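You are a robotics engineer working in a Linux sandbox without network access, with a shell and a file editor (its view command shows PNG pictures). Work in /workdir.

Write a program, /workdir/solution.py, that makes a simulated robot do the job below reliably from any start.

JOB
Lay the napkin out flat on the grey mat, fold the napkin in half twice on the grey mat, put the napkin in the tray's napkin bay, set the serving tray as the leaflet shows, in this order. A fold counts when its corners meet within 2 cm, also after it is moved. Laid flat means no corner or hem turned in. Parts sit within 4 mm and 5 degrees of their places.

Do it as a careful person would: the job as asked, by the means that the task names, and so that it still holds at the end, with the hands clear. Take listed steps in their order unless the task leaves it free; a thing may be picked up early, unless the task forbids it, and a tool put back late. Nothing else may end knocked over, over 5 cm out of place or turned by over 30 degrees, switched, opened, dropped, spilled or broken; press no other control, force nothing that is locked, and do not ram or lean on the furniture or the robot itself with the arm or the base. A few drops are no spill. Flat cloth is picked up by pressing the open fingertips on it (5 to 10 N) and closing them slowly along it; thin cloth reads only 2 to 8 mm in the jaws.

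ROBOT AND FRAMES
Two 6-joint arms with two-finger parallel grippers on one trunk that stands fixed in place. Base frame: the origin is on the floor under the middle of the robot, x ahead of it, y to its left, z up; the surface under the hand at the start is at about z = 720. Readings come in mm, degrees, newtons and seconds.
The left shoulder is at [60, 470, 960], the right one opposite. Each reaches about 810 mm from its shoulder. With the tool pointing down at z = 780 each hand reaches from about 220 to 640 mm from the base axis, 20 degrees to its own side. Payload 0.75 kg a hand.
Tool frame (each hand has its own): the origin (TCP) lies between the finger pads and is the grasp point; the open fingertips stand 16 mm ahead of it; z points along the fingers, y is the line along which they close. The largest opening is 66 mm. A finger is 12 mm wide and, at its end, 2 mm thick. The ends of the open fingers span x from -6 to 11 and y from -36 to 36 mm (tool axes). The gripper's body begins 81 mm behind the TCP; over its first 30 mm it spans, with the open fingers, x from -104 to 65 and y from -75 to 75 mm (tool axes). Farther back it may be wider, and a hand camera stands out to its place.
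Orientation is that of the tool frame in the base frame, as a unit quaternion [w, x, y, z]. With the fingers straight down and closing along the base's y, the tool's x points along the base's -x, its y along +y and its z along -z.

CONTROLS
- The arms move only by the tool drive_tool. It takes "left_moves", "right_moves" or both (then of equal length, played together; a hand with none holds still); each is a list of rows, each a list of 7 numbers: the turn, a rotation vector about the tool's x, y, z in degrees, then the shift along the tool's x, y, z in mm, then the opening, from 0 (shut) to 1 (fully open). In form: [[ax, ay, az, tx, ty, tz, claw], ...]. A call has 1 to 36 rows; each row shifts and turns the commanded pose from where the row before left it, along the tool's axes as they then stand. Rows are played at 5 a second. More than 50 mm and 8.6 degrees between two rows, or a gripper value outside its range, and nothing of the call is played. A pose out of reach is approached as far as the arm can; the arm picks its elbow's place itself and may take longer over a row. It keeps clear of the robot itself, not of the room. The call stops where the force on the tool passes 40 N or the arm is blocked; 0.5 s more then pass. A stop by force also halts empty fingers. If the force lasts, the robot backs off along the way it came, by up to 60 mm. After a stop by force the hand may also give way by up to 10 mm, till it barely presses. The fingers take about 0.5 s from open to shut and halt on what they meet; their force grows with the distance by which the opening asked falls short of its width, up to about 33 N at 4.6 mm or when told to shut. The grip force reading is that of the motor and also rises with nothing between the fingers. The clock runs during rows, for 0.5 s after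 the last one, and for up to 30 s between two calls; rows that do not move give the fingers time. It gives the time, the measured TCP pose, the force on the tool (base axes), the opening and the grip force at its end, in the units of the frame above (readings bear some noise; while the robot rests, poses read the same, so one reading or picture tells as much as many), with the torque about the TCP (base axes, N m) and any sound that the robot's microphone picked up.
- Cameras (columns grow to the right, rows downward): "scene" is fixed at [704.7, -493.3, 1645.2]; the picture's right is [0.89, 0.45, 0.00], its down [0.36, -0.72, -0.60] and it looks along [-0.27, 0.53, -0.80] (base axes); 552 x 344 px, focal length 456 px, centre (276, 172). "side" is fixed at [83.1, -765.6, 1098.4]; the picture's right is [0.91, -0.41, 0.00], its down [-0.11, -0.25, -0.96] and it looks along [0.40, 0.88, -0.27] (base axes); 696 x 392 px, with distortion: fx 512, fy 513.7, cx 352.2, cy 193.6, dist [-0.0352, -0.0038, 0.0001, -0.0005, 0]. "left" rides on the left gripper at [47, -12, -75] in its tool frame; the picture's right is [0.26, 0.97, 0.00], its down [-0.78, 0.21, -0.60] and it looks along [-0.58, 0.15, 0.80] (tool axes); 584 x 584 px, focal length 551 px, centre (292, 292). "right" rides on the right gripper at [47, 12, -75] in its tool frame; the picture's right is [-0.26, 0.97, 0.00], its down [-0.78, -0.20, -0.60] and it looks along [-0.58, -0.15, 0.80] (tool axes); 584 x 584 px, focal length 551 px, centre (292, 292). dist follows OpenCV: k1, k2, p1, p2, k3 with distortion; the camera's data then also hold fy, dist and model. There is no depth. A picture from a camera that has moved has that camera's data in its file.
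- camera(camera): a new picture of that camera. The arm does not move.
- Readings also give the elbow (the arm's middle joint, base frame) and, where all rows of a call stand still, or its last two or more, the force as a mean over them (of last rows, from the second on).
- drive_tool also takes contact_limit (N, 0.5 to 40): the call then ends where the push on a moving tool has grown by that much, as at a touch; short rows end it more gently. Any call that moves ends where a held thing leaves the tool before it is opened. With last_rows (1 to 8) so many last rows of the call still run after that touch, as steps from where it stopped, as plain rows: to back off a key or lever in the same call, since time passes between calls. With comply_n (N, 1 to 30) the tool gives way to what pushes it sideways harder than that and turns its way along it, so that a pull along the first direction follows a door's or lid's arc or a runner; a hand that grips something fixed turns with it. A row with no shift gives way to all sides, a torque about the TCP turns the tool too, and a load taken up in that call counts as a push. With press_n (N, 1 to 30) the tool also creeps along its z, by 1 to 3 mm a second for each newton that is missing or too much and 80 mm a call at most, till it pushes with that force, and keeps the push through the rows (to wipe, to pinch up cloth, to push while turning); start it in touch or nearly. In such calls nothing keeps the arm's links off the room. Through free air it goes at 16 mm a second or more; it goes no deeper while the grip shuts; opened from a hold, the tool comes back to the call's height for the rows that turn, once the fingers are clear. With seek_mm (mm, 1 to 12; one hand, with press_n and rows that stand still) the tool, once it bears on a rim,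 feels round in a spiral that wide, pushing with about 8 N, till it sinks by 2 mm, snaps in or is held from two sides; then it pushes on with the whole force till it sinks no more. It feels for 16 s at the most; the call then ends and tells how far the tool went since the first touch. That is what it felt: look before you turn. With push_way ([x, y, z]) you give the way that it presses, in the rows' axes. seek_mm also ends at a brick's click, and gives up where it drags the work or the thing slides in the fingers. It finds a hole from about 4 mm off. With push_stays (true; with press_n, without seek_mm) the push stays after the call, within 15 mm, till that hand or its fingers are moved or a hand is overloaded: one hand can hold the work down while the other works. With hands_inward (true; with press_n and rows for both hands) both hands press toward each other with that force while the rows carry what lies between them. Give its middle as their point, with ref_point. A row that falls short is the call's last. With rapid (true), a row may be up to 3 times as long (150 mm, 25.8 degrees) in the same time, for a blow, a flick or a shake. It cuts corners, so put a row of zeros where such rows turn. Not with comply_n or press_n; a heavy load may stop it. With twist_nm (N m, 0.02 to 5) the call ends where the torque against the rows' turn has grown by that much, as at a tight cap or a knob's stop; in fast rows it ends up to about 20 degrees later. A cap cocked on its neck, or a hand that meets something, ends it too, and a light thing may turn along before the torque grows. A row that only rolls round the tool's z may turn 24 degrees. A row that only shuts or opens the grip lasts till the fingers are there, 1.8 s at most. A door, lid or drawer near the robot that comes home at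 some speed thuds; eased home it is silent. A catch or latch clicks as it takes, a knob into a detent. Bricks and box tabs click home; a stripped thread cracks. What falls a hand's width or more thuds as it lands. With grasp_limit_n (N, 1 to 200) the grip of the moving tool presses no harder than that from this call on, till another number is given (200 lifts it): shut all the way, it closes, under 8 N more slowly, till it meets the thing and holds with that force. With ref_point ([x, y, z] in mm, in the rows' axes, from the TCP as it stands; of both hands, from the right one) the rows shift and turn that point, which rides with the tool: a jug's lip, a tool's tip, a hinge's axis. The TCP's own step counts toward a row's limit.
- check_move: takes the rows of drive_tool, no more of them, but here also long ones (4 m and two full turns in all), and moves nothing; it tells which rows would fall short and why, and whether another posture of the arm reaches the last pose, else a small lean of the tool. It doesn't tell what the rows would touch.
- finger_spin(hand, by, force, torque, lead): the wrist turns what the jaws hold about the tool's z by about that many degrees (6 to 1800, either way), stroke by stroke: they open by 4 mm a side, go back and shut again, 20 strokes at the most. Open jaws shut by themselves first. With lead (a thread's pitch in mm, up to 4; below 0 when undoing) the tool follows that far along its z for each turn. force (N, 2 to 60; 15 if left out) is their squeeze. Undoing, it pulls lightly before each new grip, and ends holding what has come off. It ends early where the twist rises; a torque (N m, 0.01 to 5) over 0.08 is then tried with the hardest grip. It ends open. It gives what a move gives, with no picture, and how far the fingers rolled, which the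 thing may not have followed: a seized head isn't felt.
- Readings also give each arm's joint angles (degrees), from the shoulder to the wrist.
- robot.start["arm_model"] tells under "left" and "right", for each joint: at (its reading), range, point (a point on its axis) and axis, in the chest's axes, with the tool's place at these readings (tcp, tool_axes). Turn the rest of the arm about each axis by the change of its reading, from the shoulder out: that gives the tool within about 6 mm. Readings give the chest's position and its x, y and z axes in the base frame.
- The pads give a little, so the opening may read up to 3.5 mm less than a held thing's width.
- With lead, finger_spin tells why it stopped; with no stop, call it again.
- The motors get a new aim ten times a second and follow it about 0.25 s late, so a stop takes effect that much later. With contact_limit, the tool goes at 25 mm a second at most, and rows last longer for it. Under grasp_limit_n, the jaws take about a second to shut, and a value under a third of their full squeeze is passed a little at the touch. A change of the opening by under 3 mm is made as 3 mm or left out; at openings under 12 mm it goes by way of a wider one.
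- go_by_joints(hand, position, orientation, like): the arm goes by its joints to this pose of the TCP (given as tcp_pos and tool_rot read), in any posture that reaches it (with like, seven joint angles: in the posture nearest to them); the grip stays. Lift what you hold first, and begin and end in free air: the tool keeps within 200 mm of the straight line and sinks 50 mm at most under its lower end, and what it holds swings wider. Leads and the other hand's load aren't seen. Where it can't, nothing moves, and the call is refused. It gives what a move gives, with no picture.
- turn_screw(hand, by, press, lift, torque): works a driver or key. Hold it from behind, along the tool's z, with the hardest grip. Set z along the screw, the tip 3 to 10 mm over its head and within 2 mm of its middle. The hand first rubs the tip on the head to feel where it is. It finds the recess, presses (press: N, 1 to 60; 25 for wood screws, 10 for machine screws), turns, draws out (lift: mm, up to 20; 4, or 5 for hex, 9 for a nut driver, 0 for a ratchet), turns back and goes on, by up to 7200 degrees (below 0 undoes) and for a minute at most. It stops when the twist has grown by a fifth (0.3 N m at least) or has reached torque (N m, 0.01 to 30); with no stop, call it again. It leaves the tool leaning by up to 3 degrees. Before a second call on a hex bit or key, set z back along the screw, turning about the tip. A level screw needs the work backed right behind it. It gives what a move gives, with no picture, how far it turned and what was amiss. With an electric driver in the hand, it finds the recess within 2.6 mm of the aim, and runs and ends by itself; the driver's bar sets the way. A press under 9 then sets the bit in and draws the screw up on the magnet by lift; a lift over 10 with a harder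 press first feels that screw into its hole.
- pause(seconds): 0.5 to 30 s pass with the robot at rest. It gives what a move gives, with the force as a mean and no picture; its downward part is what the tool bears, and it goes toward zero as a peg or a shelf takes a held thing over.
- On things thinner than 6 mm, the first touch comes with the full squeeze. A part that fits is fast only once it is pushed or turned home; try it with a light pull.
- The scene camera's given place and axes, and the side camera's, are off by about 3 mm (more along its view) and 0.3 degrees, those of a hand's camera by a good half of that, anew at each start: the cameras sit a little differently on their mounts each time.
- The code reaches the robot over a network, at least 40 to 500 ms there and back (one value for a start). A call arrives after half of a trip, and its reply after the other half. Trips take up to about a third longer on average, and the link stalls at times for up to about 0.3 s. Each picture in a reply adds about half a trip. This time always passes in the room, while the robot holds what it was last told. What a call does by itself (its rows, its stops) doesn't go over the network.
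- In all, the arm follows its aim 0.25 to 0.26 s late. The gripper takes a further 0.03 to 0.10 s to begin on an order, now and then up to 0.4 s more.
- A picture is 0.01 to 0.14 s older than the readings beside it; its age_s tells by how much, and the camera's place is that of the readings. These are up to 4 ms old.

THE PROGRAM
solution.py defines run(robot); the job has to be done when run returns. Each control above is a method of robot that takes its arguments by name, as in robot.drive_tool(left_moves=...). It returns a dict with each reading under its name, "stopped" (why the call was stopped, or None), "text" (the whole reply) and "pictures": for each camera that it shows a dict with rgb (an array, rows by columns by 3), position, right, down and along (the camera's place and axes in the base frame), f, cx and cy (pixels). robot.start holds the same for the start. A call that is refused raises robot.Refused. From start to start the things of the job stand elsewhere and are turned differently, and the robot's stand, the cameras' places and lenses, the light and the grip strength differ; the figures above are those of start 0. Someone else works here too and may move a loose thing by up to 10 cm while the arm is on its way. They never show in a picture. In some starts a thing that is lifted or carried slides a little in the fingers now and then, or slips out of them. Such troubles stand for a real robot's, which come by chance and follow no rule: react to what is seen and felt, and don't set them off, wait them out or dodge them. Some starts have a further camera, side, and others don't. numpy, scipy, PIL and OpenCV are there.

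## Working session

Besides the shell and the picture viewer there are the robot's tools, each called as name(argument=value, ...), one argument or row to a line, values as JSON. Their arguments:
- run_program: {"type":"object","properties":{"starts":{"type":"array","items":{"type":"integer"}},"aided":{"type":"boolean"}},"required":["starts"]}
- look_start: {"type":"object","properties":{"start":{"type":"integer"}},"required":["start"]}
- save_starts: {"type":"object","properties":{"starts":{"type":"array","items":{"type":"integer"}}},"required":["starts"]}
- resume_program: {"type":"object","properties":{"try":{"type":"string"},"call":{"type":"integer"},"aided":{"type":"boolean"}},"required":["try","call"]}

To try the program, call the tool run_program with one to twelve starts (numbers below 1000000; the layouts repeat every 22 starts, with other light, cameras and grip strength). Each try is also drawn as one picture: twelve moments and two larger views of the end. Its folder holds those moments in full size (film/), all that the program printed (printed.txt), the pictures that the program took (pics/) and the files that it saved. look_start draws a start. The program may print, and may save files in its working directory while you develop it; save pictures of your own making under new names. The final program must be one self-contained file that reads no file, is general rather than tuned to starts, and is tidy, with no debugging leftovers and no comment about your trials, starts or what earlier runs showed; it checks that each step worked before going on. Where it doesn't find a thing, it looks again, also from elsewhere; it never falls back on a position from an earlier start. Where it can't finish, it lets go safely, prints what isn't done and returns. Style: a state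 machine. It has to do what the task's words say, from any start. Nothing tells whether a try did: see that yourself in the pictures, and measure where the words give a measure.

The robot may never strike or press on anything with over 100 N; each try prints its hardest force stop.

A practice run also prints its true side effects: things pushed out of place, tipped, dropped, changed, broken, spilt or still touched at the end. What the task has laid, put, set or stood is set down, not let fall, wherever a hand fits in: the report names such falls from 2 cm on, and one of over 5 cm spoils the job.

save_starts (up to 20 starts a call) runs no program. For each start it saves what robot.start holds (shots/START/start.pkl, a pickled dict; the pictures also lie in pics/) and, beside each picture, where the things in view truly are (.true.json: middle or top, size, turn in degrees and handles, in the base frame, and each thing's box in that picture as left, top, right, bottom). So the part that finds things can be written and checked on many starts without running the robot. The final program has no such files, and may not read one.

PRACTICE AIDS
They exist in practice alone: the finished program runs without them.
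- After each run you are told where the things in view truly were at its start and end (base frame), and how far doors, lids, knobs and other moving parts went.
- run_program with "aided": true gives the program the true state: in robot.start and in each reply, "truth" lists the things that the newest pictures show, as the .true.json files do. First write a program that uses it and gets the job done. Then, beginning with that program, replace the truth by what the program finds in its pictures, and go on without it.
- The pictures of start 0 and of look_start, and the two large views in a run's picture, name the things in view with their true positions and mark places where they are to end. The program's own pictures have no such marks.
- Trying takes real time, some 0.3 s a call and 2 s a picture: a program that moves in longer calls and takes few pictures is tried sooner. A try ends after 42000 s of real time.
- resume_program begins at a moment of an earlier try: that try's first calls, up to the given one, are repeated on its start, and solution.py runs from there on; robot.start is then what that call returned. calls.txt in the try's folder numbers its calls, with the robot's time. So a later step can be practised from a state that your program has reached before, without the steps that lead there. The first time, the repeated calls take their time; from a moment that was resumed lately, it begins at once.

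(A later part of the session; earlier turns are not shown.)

```bash
cd /workdir; sed -n 1,400p src/f_cloth.py
```

```text
# ------------------------------------------------------ handling the napkin

CLOTH = TABLE + 1       # where the fingertips meet flat cloth
ANY_ROLL = (0, 90, -90, 155, -155)
PATIENCE = 4800.0       # after so many seconds the napkin is not taken up anew


class NapkinSteps:
    """The states that take the napkin from a heap to the tray's bay. Each returns the next one."""

    def look_down(self, spot, height=500.0, level=CLOTH, beyond=-np.inf, wide=False):
        """See the lying napkin from above: all of it that lies to the left of beyond."""
        arm, spot, views = self.left, at(spot, TABLE), []
        spots = [spot + heading(arm.azimuth(spot) + side) * 100 for side in (-90, 90)] if wide else [spot]
        while len(views) < len(spots):
            self.body.go(arm, arm.overlooking(spots[len(views)], height), speed=230)
            _D.tag = 'down'  #D
            views.append(self.body.view(arm))
            if len(views) == len(spots):
                napkin = Lying(views, level)
                hidden = napkin.hidden[napkin.hidden[:, 1] > beyond]
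                if len(hidden) > 4 and len(views) < 6:
                    spots.append(at(hidden[np.argmax(norm(hidden[:, None] - spots).min(1))], TABLE))
        self.napkin_place = napkin.frame.middle
        nap('   seen', False); log('   views', len(views), 'share', round(napkin.share, 2), 'size', napkin.frame.size, 'yaw', round(napkin.frame.yaw, 1), 'at', napkin.frame.middle[:2])  #D
        return napkin

    def look_round(self, arm, grip, level, distance):
        """See the lower end of the hanging napkin from three sides."""
        target = at(grip, level)
        stops = {angle: arm.sighting(target - heading(arm.azimuth(target) + angle) * distance, target)
                 for angle in range(-80, 81, 5)}
        stops = {angle: stop for angle, stop in stops.items() if stop and (90 if level > 1000 else 240) < stop[0][0] < 560}
        if not stops:
            raise Trouble("the hanging napkin cannot be looked at")
        least, most = min(stops) + 40, max(stops) - 40
        middle = np.clip(0, least, most) if least < most else (least + most) / 2
        views = []
        for angle in (middle - 40, middle, middle + 40):
            self.body.go(arm, stops[min(stops, key=lambda other: abs(other - angle))], speed=240)
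            _D.tag = 'round!'  #D
            views.append(self.body.view(arm))
        hanging = Hanging(views, grip)
        nap('   hang', False); log('   grip', grip, 'tip', hanging.tip, hanging.sure)  #D
        return hanging

    def rest(self, arm):
        return arm.aim((260, 300 * arm.side, 1050), 30, opening=JAW)

    def find_napkin(self):
        """Look for the napkin all over the table."""
        views = []
        for arm, ys in ((self.right, (-250, -50)), (self.left, (100, 350, 620))):
            self.body.go_both([self.rest(self.left)], [self.rest(self.right)], speed=230)
            for y in ys:
                self.body.go(arm, arm.overlooking(np.array([430, y, TABLE]), 500), speed=230)
                views.append(self.body.view(arm))
        self.napkin_place = Lying(views, TABLE + 15).frame.middle
        return "lift_napkin"

    def lift_napkin(self):
        """Pinch the napkin where it sticks out farthest, which is at a corner or near one."""
        body, left = self.body, self.left
        if body.time > PATIENCE:
            return "finish"
        self.visits.clear()
        body.go(self.right, self.rest(self.right), speed=230)
        napkin = self.look_down(self.napkin_place, 420, BAY_FLOOR + 3)
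        middle = napkin.points.mean(0)
        inward, depth = (24, 6) if self.tray.margin(middle) > 0 else (42, 24)
        spots = napkin.outline + unit(middle - napkin.outline) * inward
        awkward = ((self.bay.margin(spots) < 32) & (self.tray.margin(spots) > -40) | (spots[:, 0] < 250)
                   | (norm((spots - left.shoulder)[:, :2]) > 650) | (norm(spots - self.missed) < 20) | (napkin.depth(spots) < depth))
        scores = (norm(spots - middle) if self.wanted is None else -norm(spots - self.wanted)) - 1000 * awkward
        spot = spots[scores.argmax()]
        if napkin.share > 0.6:
            # Held a little beside a corner, the napkin hangs with its side corners apart.
            spot = spots[np.argmax(scores - 1000 * (norm(spots - spot) < 25))]
        floor = BAY_FLOOR if self.bay.margin(spot) > 0 else TRAY_TOP if self.tray.margin(spot) > 0 else TABLE
        spot = self.missed = at(spot, floor + 1)
        yaw = left.standing_yaw(spot, left.handy(spot, bearing(spot - middle), 50))
        body.pinch(left, spot, left.standing(spot, yaw), 40 if floor > TABLE else 58, within=5)
        self.missed, self.wanted = np.zeros(3), None
        body.go(left, left.aim(at(spot, TABLE + 120), 15), left.aim(at(middle, TABLE + 450), 60))
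        self.napkin_place = np.array([360.0, 100.0, TABLE])
        return "take_hem"

    def hands(self):
        """The hand that holds the napkin, and the other one."""
        for arm in self.body.arms:
            if arm.holds:
                return arm, self.body.other(arm)
        raise Trouble("the napkin slipped from the hand")

    def hang_up(self):
        """Hold the napkin so that its tip hangs before the other hand's camera, and see it there."""
        holder, taker = self.hands()
        high = np.array([320.0, 130.0 * holder.side, 1400.0 if holder is self.left else 1560.0])
        self.body.move({holder: [holder.aim(high, 80)], taker: [self.rest(taker)]})
        for _ in range(2):
            try:
                self.hanging = self.look_round(taker, holder.place, 1100, 340)
                rise = min(1100 - self.hanging.tip[2], 1570 - high[2])
                if abs(rise) < 50 and self.hanging.sure:
                    return "pass_tip"
            except Trouble:
                rise = -150
            high = high + rise * UP
            self.body.go(holder, holder.aim(high, 80))
        self.hanging = self.look_round(taker, holder.place, 1110, 340)
        return "pass_tip"

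    def pass_tip(self):
        """Take the hanging napkin's lowest tip, a corner, with the free hand, and let it hang from that."""
        body, (holder, taker) = self.body, self.hands()
        hanging, side = self.hanging, holder.side
        spot = hanging.tip + np.clip(hanging.section(15)[0] - hanging.tip, -8, 15) * [0.7, 0.7, 1]
        half = hanging.section(27)[1]
        R = min((taker.nearest_attitude(spot - 25 * UP, 155, roll) for roll in (0, -30, 30, -55, 55)),
                key=lambda axes: max(abs(axes[:, 1] @ half), 12))
        log('   half', half, 'across', round(abs(R[:, 1] @ half)))  #D
        self.close_on(taker, spot - R[:, 2] * 3, R, R[:, 2] * 60 + 10 * UP)
        length, low, high = holder.place[2] - taker.place[2], taker.place, np.array([340.0, 40.0 * side, 1410.0])
        body.move({holder: [holder.aim(low + length * np.array([0, 0.65 * side, 0.4]), 60),
                            holder.aim(high + length * np.array([0, 0.6 * side, -0.55]), 50)],
                   taker: [taker.aim(low + [0, -20 * side, 40], 110), taker.aim(high, 90)]})
        body.grip(holder, JAW)
        body.go(holder, holder.aim(holder.place + [-30, 100 * side, -60], 50))
        return "take_hem"

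    def close_on(self, arm, grip, R, way):
        """Come along a way to hanging cloth and close on it."""
        lean, roll, side = arm.stance(grip, R)
        before = (grip - way, R if arm.reaches(grip - way, R) else arm.nearest_attitude(grip - way, lean, roll, side), JAW)
        self.body.go(arm, before)
        _D.tag = 'near!'; self.body.view(arm)  #D
        self.body.go(arm, (grip - unit(way) * 6, R, JAW), speed=120)
        self.body.settle(arm, grip, within=3)
        _D.tag = 'at!'; self.body.view(arm)  #D
        self.body.grip(arm, 0, 2)
        show(arm, '   closed')  #D
        if not arm.holds:
            self.body.go(arm, before)
            raise Trouble("the fingers missed the hanging napkin")

    def take_hem(self):
        """With one corner in the left hand, take a hem close to the opposite corner, where it hangs singly."""
        left, right = self.left, self.right
        if self.hands()[0] is right:
            return "hang_up"
        self.body.go(left, left.aim((340, 40, 1460), 90))
        try:
            hanging = self.look_round(right, left.place, 980, 290)
        except Trouble:
            hanging = None
        if not hanging or left.place[2] - hanging.tip[2] < 1.17 * NAPKIN:
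            return "hang_up"
        middle, half = hanging.section(48)
        options = []
        for hem in (middle + half, middle - half):
            for off in range(-40, 41, 10):
                for lean in (115, 100, 85, 70):
                    yaw = bearing(middle - hem) + off
                    R = facing(yaw, lean)
                    grip = hanging.tip + (hem - hanging.tip) * 0.5 + R[:, 2] * 4
                    if right.reaches(grip, R) and right.reaches(grip - R[:, 2] * 70, R):
                        awkward = max(0, abs(wrap(yaw - right.azimuth(grip) - 10)) - 30)
                        options.append((abs(off) + 0.5 * (115 - lean) + 0.6 * awkward, grip, R))
        if not options:
            raise Trouble("no hem of the hanging napkin is within reach")
        _, grip, R = min(options, key=lambda option: option[0])
        log('   section', middle, half, 'grip', grip, 'yaw', round(bearing(R[:, 2])))  #D
        self.close_on(right, grip, R, R[:, 2] * 70)
        return "lay_double"

    def lay_double(self):
        """Lay the napkin down doubled on a slant, which leaves a neighbour of the right hand's corner bare."""
        body, left, right = self.body, self.left, self.right
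        chord = min(norm(left.place - right.place), 456)
        radius = 765 + np.clip(0.75 * (self.mat.middle[1] - 520), -120, 0)
        low = np.array([330.0, 20.0, 1020.0])
        lefts = [left.aim(low + (chord - 15) * unit([0.1, 0.4, 0.9]), 80),
                 left.aim(low + [0, 40, 10] + (chord - 15) * unit([0.2, 0.9, 0.5]), 50, -50)]
        rights = [right.rolled(low, 130, -80), right.rolled(low + [0, 40, 10], 110, -90)]
        for azimuth, height, slack in ((72, 315, 8), (68.5, 265, 8), (61, 140, 8), (57, 45, 36)):
            way = heading(azimuth)
            lefts.append(left.aim(at(right.shoulder + way * (radius + chord - slack), TABLE + height), 0, azimuth - 180))
            rights.append(right.rolled(at(right.shoulder + way * radius, TABLE + max(height, 180)), 70, -90))
        body.go_both(lefts[:3], rights[:3], speed=170)
        body.wait(0.5)
        nap('hung')  #D
        body.go_both(lefts[3:], rights[3:], speed=130)
        if not left.holds or not right.holds:
            raise Trouble("the napkin slipped from a hand")
        self.bare_side = bearing(left.tips - right.tips) + 118
        body.grip(left, JAW, 2)
        body.go(left, left.aim(left.place + [0, 30, 120]))
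        return "take_neighbour"

    def lifts_one_layer(self, spot, yaw, within):
        """Pinch the cloth at a spot with the left hand, and lift it if it is a single layer."""
        body, left = self.body, self.left
        if self.tray.margin(spot) > -32:
            return False
        try:
            body.pinch(left, spot, left.standing(spot, yaw), 40, within=within)
        except Trouble:
            return False
        if left.width > 2.7:
            body.let_go(left)
            return False
        body.go(left, left.aim(left.place + 80 * UP + 20 * heading(yaw), 0, yaw), speed=120)
        return True

    def take_neighbour(self):
        """Take the bare corner with the left hand; where it is turned in or lies on another, take the very edge of a hem beside it."""
        left, tips = self.left, self.right.tips
        for attempt in range(3):
            napkin = self.look_down(tips + heading(self.bare_side - 63) * 240, 400, beyond=np.inf)
            corner, hems, cut = napkin.corner(self.bare_side)
            held, free = hems[np.argsort(hems @ (corner - tips))]
            log('   corner', corner, 'cut', round(cut), 'apart', round(norm(corner - tips)))  #D
            bare = cut < 12.5 and 0.55 < norm(tips - corner) / NAPKIN < 1.1 and held @ unit(at(tips - corner, 0)) > 0.9
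            along, inward = (held, free) if attempt == 1 + bare else (free, held)
            inset, within = (13, 4) if bare and not attempt else (4, 1.6)
            spot = napkin.outline[norm(napkin.outline - corner - along * (1.4 * cut + 26)).argmin()] + inward * inset
            if self.lifts_one_layer(spot, bearing(held) if along is free else left.standing_yaw(spot, bearing(free)), within):
                # The cloth folds truer when a corner with like hems is the right hand's.
                suits = bare and along is free and (self.visits["take_neighbour"] > 2 or not napkin.has_like_hems(corner, hems))
                return "lay_flat" if suits else "swap_diagonal"
        raise Trouble("no neighbouring corner lies bare")

    def swap_diagonal(self):
        """Let the napkin hang from the corner that the left hand has just taken."""
        body, left, right = self.body, self.left, self.right
        body.grip(right, JAW, 2)
        body.go_both([left.aim(at(left.place, TABLE + 480), 60)], [self.rest(right)])
        return "take_hem"

    def lay_flat(self):
        """Hold the napkin up by two neighbouring corners and draw it down toward the robot."""
        body, left, right = self.body, self.left, self.right
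        far, near = right.within_reach(min(645, self.mat.middle[0] + 150), 768), right.within_reach(312, 686)
        back = unit(at(far - near, 0))
        across = np.cross(UP, back)

        def pair(p, lean, roll, drop=0.0):
            return left.aim(p + across * 335 - drop * UP, 0, bearing(-across)), right.rolled(p, lean, roll)

        high = pair(far + 400 * UP, 70, -165)
        body.go_both([left.aim((520, 450, 1080), 0, -100), high[0]], [right.rolled((500, 120, 1100), 70, -130), high[1]], speed=170)
        body.wait(1.5)
        nap('curtain')  #D
        body.go_both(*zip(pair(far - back * 22 + 370 * UP, 70, -165), pair((far + near) / 2 + 200 * UP, 60, -160),
                          pair(near + back * 52 + 72 * UP, 48, -150, 15), pair(near + 42 * UP, 40, -150, 2)), speed=150)
        nap('laid')  #D
        if not left.holds or not right.holds:
            raise Trouble("the napkin slipped from a hand")
        body.grip(right, 30, 2)
        body.go(right, (right.place - right.pose[1][:, 2] * 90 - back * 20, None, None))
        body.smooth_out(left, back * 14)
        body.go(right, self.rest(right), speed=230)
        self.napkin_place = near + (back + across) * NAPKIN / 2
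        return "spread"

    def clearance(self, outline):
        """How far an outline keeps inside the mat and off the tray."""
        return np.minimum(self.mat.margin(outline), -self.tray.margin(outline)).min(-1)

    def pressable(self, spots):
        return (self.tray.margin(spots) < -45) & (norm((spots - self.left.shoulder)[..., :2]) < 640) & (spots[..., 0] > 235)

    def shift(self, napkin, size, cost):
        """Slide the napkin by that spot and way which bring it to the frame of least cost; it turns as it trails the fingers."""
        frame = napkin.frame
        spots = napkin.points[np.abs(napkin.depth(napkin.points) - 32) < CELL]
        spots = spots[self.pressable(spots)]
        if not len(spots):
            raise Trouble("the napkin cannot be slid from where it lies")
        spots = spots[np.unique(bearing(spots - frame.middle) // 9, return_index=True)[1], None, None]
        lever, lead = norm(spots - frame.middle), bearing(spots - frame.middle)
        skew, run = np.arange(-56.0, 57, 4)[:, None], np.arange(20.0, 330, 8)
        trail = lever + frame.size @ frame.size / 12 / lever
        turned = skew - 2 * np.degrees(np.arctan(np.tan(np.radians(skew) / 2) * np.exp(-run / trail)))
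        goals = spots + heading(lead + skew) * run[:, None]
        ends = Frame(goals - heading(lead + turned) * lever[..., None], frame.yaw + turned, size)
        costs = cost(ends) + 0.02 * run + 0.006 * skew ** 2 + 1e4 * ~self.pressable(goals)
        best = np.unravel_index(costs.argmin(), costs.shape)
        log('   shift', spots[best[0], 0, 0], goals[best], 'skew', skew[best[1]], 'to', ends.middle[best], round(ends.yaw[best]))  #D
        self.body.slide(self.left, spots[best[0], 0, 0], goals[best], turned[best])
        self.napkin_place, self.napkin_yaw = ends.middle[best], ends.yaw[best]

    def pull(self, napkin, way, moved=0.0):
        """Slide the napkin straight that way by its leading edge."""
        way, middle = at(way, 0), napkin.points.mean(0) + moved
        spots = napkin.points[napkin.depth(napkin.points) > 30] + moved
        spots = spots[self.pressable(spots) & self.pressable(spots + way)]
        if not len(spots):
            raise Trouble("the napkin cannot be slid from where it lies")
        spot = spots[np.argmax((spots - middle) @ way - 2 * norm(np.cross(spots - middle, way)))]
        log('   pull', spot, way)  #D
        self.body.slide(self.left, spot, spot + way)
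        self.napkin_place = napkin.frame.middle + moved + way

    def bring_onto_mat(self, napkin, squaring):
        """Slide the open napkin clear onto the mat and close to the right arm; squaring is the cost of a degree askew."""
        def cost(frame):
            too_near, askew = 240 - frame.corners[..., 0].min(-1), np.abs(wrap(frame.yaw - self.mat.yaw, 90)) - 10
            return (0.07 * norm(frame.middle - self.right.shoulder) - np.minimum(self.clearance(frame.outline), 24)
                    + np.maximum(too_near, 0) + squaring * np.maximum(askew, 0))
        self.shift(napkin, (NAPKIN, NAPKIN), cost)

    def fetch_corner(self, napkin, index):
        """Slide the open napkin until that corner is within the left hand's reach, if need be a little off the mat."""
        def cost(frame):
            on_mat, off_tray = self.mat.margin(frame.outline).min(-1), -self.tray.margin(frame.outline).max(-1)
            too_far = norm((frame.corners[..., index, :] - self.left.shoulder)[..., :2]) - 630
            lacks = np.maximum([too_far, 10 - on_mat, -25 - on_mat, 14 - off_tray, 215 - frame.corners[..., 0].min(-1)], 0)
            return np.tensordot([1, 0.3, 2, 2, 2], lacks, 1)
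        self.shift(napkin, (NAPKIN, NAPKIN), cost)

    def turn_out(self, corner, out, cut):
        """Lift a corner that lies tucked under, and set it down tip first."""
        body, left = self.body, self.left
        spot = corner - out * (2 * cut + 14)
        R = left.standing(spot, left.standing_yaw(spot, bearing(out)))
        body.pinch(left, spot, R, 50, within=4)
        body.go(left, left.poised(spot + out * 20 + 45 * UP, turn(np.cross(out, UP) * 25) @ R), speed=100)
        nap('ear'); pic(body, left, 'ear')  #D
        body.go(left, left.poised(spot + out * 12 + 24 * UP, R), speed=100)
        body.smooth_out(left, -out * 20)

    def spread(self):
        """Slide the napkin onto the mat and work out its ripples and turned corners."""
        tugs = stretches = shifts = 0
        ears, fetched = np.zeros(4, int), None
        for _ in range(18):
            napkin = self.look_down(self.napkin_place, wide=True)
            if napkin.share < (0.84 if tugs else 0.7):
                raise Trouble("the napkin does not lie open")
            if fetched is None and self.clearance(napkin.outline) < 5:
                self.bring_onto_mat(napkin, 7 if shifts >= 2 else 0)
                shifts += 1
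                continue
            corners, hems, cuts = napkin.corners()
            lacks, self.wanted = NAPKIN - norm(corners - np.roll(corners, 1, 0)), corners[0]
            short, long = sorted(corners[2:] - corners[:2], key=norm)
            log('   sides', NAPKIN - lacks, 'cuts', np.round(cuts), 'diagonals', round(norm(short)), round(norm(long)))  #D
            turned = cuts - np.where(ears > 0, 13, 9.5)
            worst = turned.argmax() if fetched is None else fetched
            ridge = 6 * tugs if self.red_hems else 0        # an earlier fold may have left one
            open_wide = fetched is not None or napkin.share > 0.94 - ridge / NAPKIN and (lacks.max() < 12 + ridge or cuts.max() > 20)
            if open_wide and turned[worst] > 0 and ears[worst] < 4:
                out = -unit(hems[worst].sum(0))
                if fetched is None and norm((corners[worst] - self.left.shoulder)[:2]) > 655:
                    log('   fetch', worst)  #D
                    self.fetch_corner(napkin, worst)
                    fetched = worst
                    continue
                ears[worst] += 1
                log('   ear', worst, ears[worst])  #D
                with suppress(Trouble):
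                    if ears[worst] % 2:
                        self.body.wipe(self.left, corners[worst] - out * 1.4 * cuts[worst], out, 0.6 * cuts[worst] + 24)
                    else:
                        self.turn_out(corners[worst], out, cuts[worst])
            elif fetched is not None:
                pass
            elif cuts.max() < 13 and norm(long) - norm(short) > 10 and stretches < 2:
                # Ripples shorten one diagonal; they are drawn out from both of its ends.
                stretches, way = stretches + 1, unit(short) * 50
                self.pull(napkin, way)
                self.pull(napkin, -way, moved=way)
            elif open_wide and turned[worst] <= 0:
                self.flat, self.wanted = napkin, None
                return "mark_hem"
            elif tugs < 2 and not open_wide:
                tugs, worst = tugs + 1, np.argmax(cuts + np.maximum(lacks, np.roll(lacks, -1)).clip(0))
                self.pull(napkin, unit(napkin.frame.middle - corners[worst]) * 80)
            else:
                break
            fetched = None
        raise Trouble("the napkin does not lie flat")

    def pinch_middle(self, spot, R, cloth, probes):
        """Pinch so much cloth close by a spot on the middle line, which has a red stripe on one side and a light one on the other.

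        The stripes are read at each probe: a way toward the far hem, a distance along it and about the length of cloth up to there.
        """
        body, left = self.body, self.left
        body.go(left, (spot - R[:, 2] * TIP + 50 * UP, R, JAW), speed=180)
        _D.tag = 'line!'  #D
        view, red = body.view(left), CHECK / 4 if self.red_hems["far"] else -CHECK / 4
        lines = [run - length + wrap(red_stripe(view, spot + way * run + UP, way) + length - red, CHECK) for way, run, length in probes]
        ridge = lines[-1] - lines[0]
        log('   line', round(np.mean(lines), 1), 'ridge', round(ridge, 1))  #D
        spot = at(spot + unit(sum(way for way, _, _ in probes)) * (np.mean(lines) + 2), self.level)
        body.pinch(left, spot, R, max(cloth - ridge + (CHECK if ridge > 26 else 0), 14), within=1.5)
```

```bash
cd /workdir; sed -n 400,740p src/f_cloth.py
```

```text
        body.pinch(left, spot, R, max(cloth - ridge + (CHECK if ridge > 26 else 0), 14), within=1.5)
        self.level = left.tips[2]
        nap('pinched'); pic(body, left, 'gathered')  #D

    def mark_hem(self):
        """Pinch a crease into the middle of the left hem, so that it bends just there when the right one is raised."""
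        body, left, corners = self.body, self.left, self.flat.corners()[0]
        self.crease, self.level = unit(corners[2:].mean(0) - corners[:2].mean(0)), CLOTH
        yaw, spot = bearing(self.crease), corners[2:].mean(0) - self.crease * 18
        # Each hem halves a stripe, and the opposite hem one of the other colour.
        for first, second, way in (("left", "right", yaw), ("far", "near", yaw - 90)):
            ends = [self.flat.extent(corners.mean(0) + heading(out) * 125, out)[1] for out in (way, way + 180)]
            self.red_hems[first] = abs(wrap(ends[0], CHECK)) < abs(wrap(ends[1], CHECK))
            self.red_hems[second] = not self.red_hems[first]
            log('   hems', first, wrap(np.array(ends), CHECK))  #D
            if abs(wrap(ends[0] - ends[1], CHECK)) < 4:
                raise Trouble("a hem is turned in")
        self.turned_round = self.red_hems["left"] != self.red_hems["far"] and not self.turned_round
        if self.turned_round:
            self.wanted = corners[3]
            log('!! turned round')  #D
            return "lift_napkin"
        if left.can_stand(spot, yaw):
            self.pinch_middle(spot, left.standing(spot, yaw), 36, [(heading(yaw - 90), 0, 0)])
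            body.let_go(left)
        return "hand_over_hem"

    def hand_over_hem(self):
        """Pinch the middle of the right hem and give it, doubled, to the right hand."""
        body, left, right, crease = self.body, self.left, self.right, self.crease
        yaw, spot = bearing(crease), self.flat.corners()[0][:2].mean(0) + crease * 14
        self.pinch_middle(spot, left.standing(spot, yaw - 180, 15), 40, [(heading(yaw - 90), 0, 0)])
        meeting = next(p for p in spot - np.outer(range(4, 500, 2), crease) if norm((p - right.shoulder)[:2]) < 766)
        raised, R = at(meeting, TABLE + 210), left.pose[1]
        grip, level, _ = right.pointing(raised - 22 * UP, yaw, 76)
        body.go_both([left.poised(at(spot, z), R) for z in (TABLE + 105, raised[2])] + [left.poised(raised, facing(yaw - 180, 35))],
                     [(grip - level[:, 2] * gap, level, JAW) for gap in (170, 140, 100)], speed=110)
        body.settle(left, raised - left.pose[1][:, 2] * TIP, tries=1)
        nap('offered')  #D
        self.close_on(right, left.tips - 20 * UP - level[:, 2] * 3, level, level[:, 2] * 85)
        body.grip(left, 40, 2)
        body.go(left, (left.place + crease * 40 + 60 * UP, None, JAW))
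        return "pinch_hem"

    def pinch_hem(self):
        """Pinch the middle of the left hem too; a pleat in it is first drawn out by a corner."""
        left, right = self.left, self.right
        for pulls in range(4):
            napkin = self.look_down(right.tips + self.crease * 250, beyond=right.tips[1] + 220)
            hem = napkin.hem(bearing(self.crease))
            lack, middle = NAPKIN - len(hem), len(hem) // 2
            log('   corners', hem[0], hem[-1], len(hem))  #D
            if lack > 150:
                break
            if -16 < lack < 32:
                ways = unit(hem[[middle - 50, middle + 10]] - hem[[middle - 10, middle + 50]])
                across = unit(ways.sum(0))
                spot = hem[middle] + np.cross(across, UP) * 17
                probes = [(way, side * 32, side * (39 + 0.35 * lack)) for way, side in zip(ways, (1, -1))]
                self.pinch_middle(spot, left.standing(spot, bearing(across) + 90), 38, probes)
                return "fold_first"
            outs = unit(hem[[0, -1]] - hem[[-1, 0]])
            spots = np.array([hem[end * 34] + np.cross(unit(hem[end] - hem[end * 70]), UP) * 30 * end for end in (1, -1)])
            goals = spots + (outs + self.crease * 0.3) * (lack + 25)
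            free = np.flatnonzero(self.pressable(spots) & self.pressable(goals))
            if pulls == 3 or lack < 0 or not len(free):
                break
            end = free[pulls % len(free)]
            self.body.slide(left, spots[end], goals[end])
        raise Trouble("the left hem does not lie open")

    def fold_first(self):
        """Lift the napkin by the line between the hands and draw it down taut, so that the halves lie on each other."""
        body, left, right = self.body, self.left, self.right
        far, near = right.within_reach(min(595, self.tray.middle[0] + 212), 762), right.within_reach(336, 712)
        way, span, rise = unit(near - far), NAPKIN - 55, 10
        crease = np.cross(way, UP)
        R = turn(0, 0, wrap(bearing(crease) - bearing(left.pose[1][:, 1]) + 90, 180)) @ left.pose[1]

        def pair(share, height):
            grip = at(far + (near - far) * share, TABLE + height)
            lean = np.interp(height, (36, 58, 84), (48, 58, 72))
            ahead = span + TIP * np.sin(np.radians(lean))
            return left.poised(grip + crease * ahead + rise * UP, R), right.pointing(grip, bearing(crease), lean)

        level = right.tips + unit(at(left.tips - right.tips, 0)) * span + rise * UP
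        body.go(left, left.poised(level, left.pose[1]), speed=130)
        body.go_both([left.poised(at(level, TABLE + 205 + rise), left.pose[1]), pair(0.0, 205)[0]],
                     [right.pointing(at(right.place, TABLE + 205), bearing(self.crease), 72), pair(0.0, 205)[1]], speed=130)
        body.wait(1.0)
        nap('hang'); log('   span', round(norm(left.tips - right.tips)), round(span), left.force, right.force, left.width, right.width)  #D
        keys = (0.03, 172), (0.18, 156), (0.42, 136), (0.62, 102), (0.8, 62), (0.93, 40), (1.0, 36)
        body.go_both(*zip(*[pair(*key) for key in keys]), speed=100)
        nap('laid')  #D
        if not left.holds or not right.holds:
            raise Trouble("the napkin slipped from a hand")
        body.grip(right, 30, 2)
        body.go(right, *[(right.place - crease * back + up * UP, right.pose[1], None) for back, up in ((34, 4), (48, 75))], speed=130)
        body.go(right, self.rest(right), speed=230)
        nap('free')  #D
        body.go(left, left.poised(at(left.tips + way * 20, TABLE + 16), left.pose[1]), speed=80)
        body.let_go(left, way * 15)
        self.napkin_place, self.napkin_yaw = near + crease * NAPKIN / 2 - way * NAPKIN / 4, bearing(-way)
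        return "settle_strip"

    def look_at_folded(self, size):
        """See the folded napkin, whose frame has its x axis pointing away from the last fold, and check its size."""
        napkin = self.look_down(self.napkin_place, 480, wide=size[1] > 300)
        frame = napkin.align(self.napkin_yaw)
        self.napkin_yaw, self.wanted = frame.yaw, frame.corners[2]
        if np.abs(frame.size - size).max() > 40:
            raise Trouble("the fold is not straight")
        return napkin

    def strip_room(self, frame):
        """How much room is to spare, at the tightest place, for folding the strip where it lies."""
        shoulder = at(self.left.shoulder, TABLE)
        return np.min([self.clearance(frame.outline) - 6, -self.tray.margin(frame.place(45, -NAPKIN / 2)) - 62,
                       568 - norm(frame.place(45, -NAPKIN / 2 - 150) - shoulder),
                       625 - norm(frame.place(45, NAPKIN / 2 + 120) - shoulder), frame.place(-NAPKIN / 4, 150)[..., 0] - 310], 0)

    def settle_strip(self):
        """Slide the folded strip wholly onto the mat, to where the hand can fold it."""
        for _ in range(5):
            self.strip = self.look_at_folded((NAPKIN / 2, NAPKIN))
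            log('   room', round(self.strip_room(self.strip.frame)))  #D
            if self.strip_room(self.strip.frame) > 0:
                return "check_strip"
            self.shift(self.strip, (NAPKIN / 2, NAPKIN), lambda frame: -2 * np.minimum(self.strip_room(frame), 22))
        raise Trouble("the folded strip cannot be brought onto the mat")

    def look_at_layers(self, napkin, side, hems):
        left, frame = self.left, napkin.frame
        self.body.go(left, left.overlooking(frame.place(*(frame.size / 2 - 15) * [1, side]), 250, ANY_ROLL), speed=230)
        _D.tag = 'close'  #D
        return Layers(self.body.view(left), napkin, side, [self.red_hems[hem] for hem in hems])

    def check_gap(self, gap, spare=0.0):
        """The corners must meet with a margin for what is not seen; the margin is given up as time runs on."""
        if gap > O(_D.state, np.interp(self.body.time, (0.6 * PATIENCE, PATIENCE), (17, 21)) + spare):
            raise Trouble(f"the corners of the fold lie {gap:.0f} mm apart")

    def hidden_lack(self, frame):
        """How far the strip's under half falls short at the left end, by how much of it stands up along the crease."""
        left, spot = self.left, frame.place(12 - frame.size[0] / 2, frame.size[1] / 2 - 10)
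        stop = left.sighting(spot + heading(frame.yaw + 150) * 139 + 98 * UP, spot)
        if not stop or stop[0][2] < TABLE + 35:
            return 0.0
        self.body.go(left, (stop[0] + 60 * UP, stop[1], JAW), stop, speed=230)
        _D.tag = 'low!'  #D
        width = under_stripe(self.body.view(left), frame, self.red_hems["near"])
        log('   under stripe', width)  #D
        self.body.go(left, (stop[0] + 90 * UP, None, JAW))
        return np.interp(width, (6, 16, 19), (0, 9, 20))

    def check_strip(self):
        """Check that the corners meet at both ends of the strip."""
        frame, self.strip_ends = self.strip.frame, {}
        rel('strip', heading(frame.yaw + 90))  #D
        for hem, side in (("right", -1), ("left", 1)):
            layers = self.look_at_layers(self.strip, side, ("far", hem))
            width = self.strip.extent(frame.place(*(frame.size / 2 - 56) * [1, side]), frame.yaw)[0]
            if width + 0.5 * layers.bare[0] < 174 and self.visits["check_strip"] < 4:
                # The crease has flopped back onto the strip.
                log('   flopped', hem, round(width))  #D
                self.body.wipe(self.left, frame.place(frame.size[0] / 2 + 180 - 2 * width, side * 160, CLOTH), -heading(frame.yaw), 25)
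                return "settle_strip"
            across = layers.bare[0]
            if across <= 3:
                across = -max(2 * width - NAPKIN, 2 * (178 - width), self.hidden_lack(frame) if hem == "left" else 0)
            self.strip_ends[hem] = layers.corner, np.array([layers.bare[1], across])
            log('   strip', hem, round(width), layers.bare, round(layers.fit, 2))  #D
            self.check_gap(np.hypot(layers.bare[1], max(abs(across), 2 * width - NAPKIN)))
        return "take_end"

    def take_edge(self, spot, way, inward, depth, slant, least, back=0.0):
        """Raise an arch in the edge that faces against that way, and close on all its layers; returns where it was taken."""
        body, left, side = self.body, self.left, np.cross(way, UP)
        R = left.standing(spot + way * inward, bearing(way))
        self.level = body.arch(left, spot + way * inward, R)
        body.go(left, (left.place + 55 * UP - way * 25 + side * 12, R, JAW))
        _D.tag = 'arch!'  #D
        mouth = arch_mouth(body.view(left), at(spot + side * 8, TABLE), way) + side * 2.5
        body.scoop(left, at(mouth, self.level + 1.5), way, depth, slant, back)
        body.check_grip(left, least, -way * 25)
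        return mouth

    def take_end(self):
        """Take the strip's right end near its corners."""
        corners, edge = self.strip.corners()[0], self.strip.hem(self.strip.frame.yaw + 180)
        way = unit(edge[20:170].mean(0) - edge[-170:-20].mean(0))
        rel('start', way)  #D
        end, goal = (corners[first] + unit(corners[last] - corners[first]) * 137 for first, last in ((0, 1), (3, 2)))
        mouth = self.take_edge(end, way, 26, 10, 45, 1.55)
        self.fold = mouth, way, (goal - mouth) @ way, 4 + 0.4 * (end - mouth) @ np.cross(way, UP)
        return "fold_second"

    def fold_second(self):
        """Carry the strip's right end over onto its left one, turned so that the side that is not held trails."""
        body, left, (mouth, way, length, aside) = self.body, self.left, self.fold

        def stop(run, height, pitch, yaw=0.0):
            spot = mouth + (way + np.cross(way, UP) * aside / length) * run
            return left.poised(at(spot, TABLE + height), facing(bearing(way) - 90 + yaw, 0, pitch))

        body.go(left, stop(25, 40, 36), speed=100)
        pic(body, left, 'lifted'); log('   lifted w', left.width)  #D
        if left.width < 1.65 and self.visits["fold_second"] < 3:
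            body.go(left, stop(14, 16, 45), speed=80)
            body.let_go(left, -way * 25)
            raise Trouble("only one layer of the strip was taken")
        keys = (75, 75, 20, 0), (190, 165, 0, 25), (260, 141, -15, 25), (311, 87, -30, 12)
        body.go(left, *[stop(*key) for key in keys], speed=100)
        pic(body, left, 'nearly')  #D
        body.trace(left, [stop(*key)[:2] for key in np.linspace(keys[-1], (length - 16, 18, -34, 0), 6)[1:]])
        nap('laid2'); rel('laid', way); log('   tips', round((left.tips - mouth) @ way - length), round((left.tips - mouth) @ np.cross(way, UP)), round(left.tips[2]), round(length))  #D
        pic(body, left, 'landed')  #D
        body.let_go(left, way * 25)
        self.napkin_place, self.napkin_yaw = self.strip.frame.middle + way * NAPKIN / 4, bearing(way)
        self.flaps = 0
        return "check_square"

    def look_at_square(self, level):
        """See the twice folded napkin from four sides; returns its frame and its heights on a grid from its inmost corner."""
        left, views = self.left, []
        out = heading(left.azimuth(self.napkin_place))
        for back, aside in ((60, -60), (160, 0), (60, 60)):
            eyes = [self.napkin_place + 350 * UP - out * (back + more) + np.cross(UP, out) * aside for more in range(0, 300, 20)]
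            stops = filter(None, (left.sighting(eye, self.napkin_place, bearing(out)) for eye in eyes))
            self.body.go(left, next(stops, None) or left.overlooking(self.napkin_place, 400), speed=230)
            _D.tag = 'stereo'  #D
            views.append(self.body.view(left))
        self.body.go(left, left.overlooking(self.napkin_place, 450, ANY_ROLL), speed=230)
        _D.tag = 'stereo'  #D
        views.append(self.body.view(left))
        self.square = Lying(views + views[-1:] * 3, level + 5)      # the view from straight above outvotes the others
        frame = self.square.align(self.napkin_yaw)
        self.napkin_place, self.napkin_yaw, self.wanted = frame.middle, frame.yaw, frame.corners[1]
        steps = np.arange(0, NAPKIN / 2, CELL)
        nap('square', False); rel('end', heading(frame.yaw)); log('   frame', frame.middle, frame.size, round(frame.yaw))  #D
        return frame, relief(views, frame.place(steps - frame.size[0] / 2, frame.size[1] / 2 - steps[:, None], level))

    def corner_gap(self, fresh=False):
        """How far apart the four corners lie: what shows beyond the top one, and what the fresh fold has hidden under it."""
        frame, layers = self.square.frame, self.look_at_layers(self.square, -1, ("right", "near"))
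        if fresh:
            (_, right), (corner, left) = self.strip_ends["right"], self.strip_ends["left"]
            beyond = (frame.own(layers.corner) - frame.own(corner)) * [1, -1]
            beyond = np.clip(beyond, -0.6 * layers.bare, np.where(layers.bare > 5, 0, np.inf))
            self.hidden = np.maximum(np.maximum(right - [6, 0], beyond - np.minimum(left, 0)), 0)
            log('   beyond', beyond, 'right', right, 'left', left)  #D
        sizes = np.array([self.square.extent(frame.place(*(frame.size / 2 - 48) * [1, -1]), frame.yaw - way)[0] for way in (0, 90)])
        gap = norm(np.maximum(layers.bare + self.hidden, 2 * (sizes - 189))) + 200 * max(0.86 - layers.fit, 0)
        log('   GAP', round(gap), 'true', max(gaps()) if _D.truth else '', 'bare', layers.bare, 'hid', self.hidden, 'sizes', np.round(sizes), 'fit', round(layers.fit, 2))  #D
        return gap

    def check_square(self):
        """Check that the halves lie flat on each other; the corner that was not held may lie turned back on top."""
        _, heights = self.look_at_square(TABLE)
        steps = np.arange(len(heights)) * CELL
        rise = (heights - np.minimum.accumulate(np.where(steps > 24, heights, np.inf), 1))[:, steps < 110]
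        raised = (rise.max(1) > 7) & (steps < 168)
        row = np.flatnonzero(~raised & (steps >= 90))[0] - 13
        if steps[row] > 64 and self.flaps < 3:
            crest = rise[row].argmax()
            edge = np.flatnonzero(rise[row, :crest] < rise[row, crest] / 2)[-1]
            self.flap = steps[edge], steps[row], heights[row, crest] - rise[row, crest]
            log('   flap', np.array(self.flap), heights[row, 10:55].astype(int).tolist())  #D
            return "open_flap"
        self.loop = np.median(heights[42:52, 3:7]) - np.median(heights[42:52, 24:34])
        log('   loop', self.loop)  #D
        self.check_gap(self.corner_gap(fresh=not self.visits["stow"]), spare=2)
        return "stow"

    def open_flap(self):
        """Take the turned corner by its hem and lay it out."""
        body, left, frame, (u, v, base) = self.body, self.left, self.square.frame, self.flap
        self.flaps += 1

        def place(u, v, height):
            return frame.place(u - frame.size[0] / 2, frame.size[1] / 2 - v, TABLE + height)

        body.nip(left, place(u + 11, v - 3, base + 3), facing(frame.yaw - 72, 0, 6), 44)
        first, last = np.array([u + 11, v - 3, base + 3, 18, 6]), np.array([np.hypot(u, v) + 2, 28, 14, 88, -42])
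        arc = np.array([10, 6, 0.45 * norm((last - first)[:2]), 0, 0])
        keys = [first + (last - first) * (1 - np.cos(angle)) / 2 + arc * np.sin(angle) for angle in np.linspace(0, np.pi, 13)[1:]]
        for stretch in (keys[:-2], keys[-2:]):
            body.trace(left, [left.poised(place(*key[:3]), facing(frame.yaw - 90 + key[3], 0, key[4]))[:2] for key in stretch])
        pic(body, left, 'opened'); log('   arc', round(arc[2]), 'end', left.tips - place(*last[:3]))  #D
        nap('laid3')  #D
        body.let_go(left, heading(frame.yaw + 90) * 25)
        return "check_square"

    def stow(self):
        """Take the folded napkin by its fold and draw it over the tray's rim into the bay, as far as the hand reaches."""
        if self.visits["stow"] == 1:
            self.see_tray()
            self.park(self.right)
        body, left, frame, bay = self.body, self.left, self.square.frame, self.bay
        edge, way = frame.place(-frame.size[0] / 2, 0, self.level), heading(frame.yaw)
        back = max(22 - 8 * self.visits["stow"], 0)
        if self.loop > 3.5 and self.visits["stow"] < 4:
            body.scoop(left, edge - 0.5 * UP, way, 18, 55, back)
            body.check_grip(left, 1.6, -way * 25)
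        else:
            self.take_edge(at(edge, CLOTH), way, 12, 14, 50, 1.6, 0.8 * back)
        nap('pinched3'); rel('pinched', way); pic(body, left, 'gripped')  #D
        ys = np.arange(min(bay.own(edge)[1] - 60, 250), -91, -5)
        last = ys[norm((bay.place(0, ys) - left.shoulder)[:, :2]) < 672][-1]
        stops = [left.poised(at(edge - way * 10, TABLE + 55), facing(frame.yaw - 90, 0, 30))]
        stops += [left.poised(bay.place(0, y, TABLE + height), facing(bay.yaw, 0, 25))
                  for y, height in ((ys[0], 62), (135, 68), ((135 + last) / 2, 58), (last, 24))]
        body.go(left, *stops, speed=90)
        nap('in')  #D
        body.let_go(left)
        self.napkin_place, self.napkin_yaw, self.nudges = bay.place(0, last + 85), bay.yaw + 90, 0
        return "check_bay"

    def check_bay(self):
        """Slide the napkin until it lies wholly in the bay."""
        body, bay = self.body, self.bay
        frame, _ = self.look_at_square(BAY_FLOOR)
        log('   bay margin', round(bay.margin(self.square.outline).min()), bay.own(frame.middle), round(frame.yaw - 90 - bay.yaw))  #D
        if bay.margin(self.square.outline).min() > 3 or self.nudges > 3:
            self.check_gap(self.corner_gap())
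            self.stowed = True
            return "find_parts"
        way = bay.middle - frame.middle
        spot = frame.middle + unit(way) * 52 + (BAY_FLOOR + 2 - TABLE) * UP
        arm, self.nudges = self.nearest_arm(spot + way), self.nudges + 1
        body.go(body.other(arm), self.rest(body.other(arm)), speed=230)
        body.slide(arm, spot, spot + way)
        body.go(arm, self.rest(arm), speed=230)
        return "check_bay"
```

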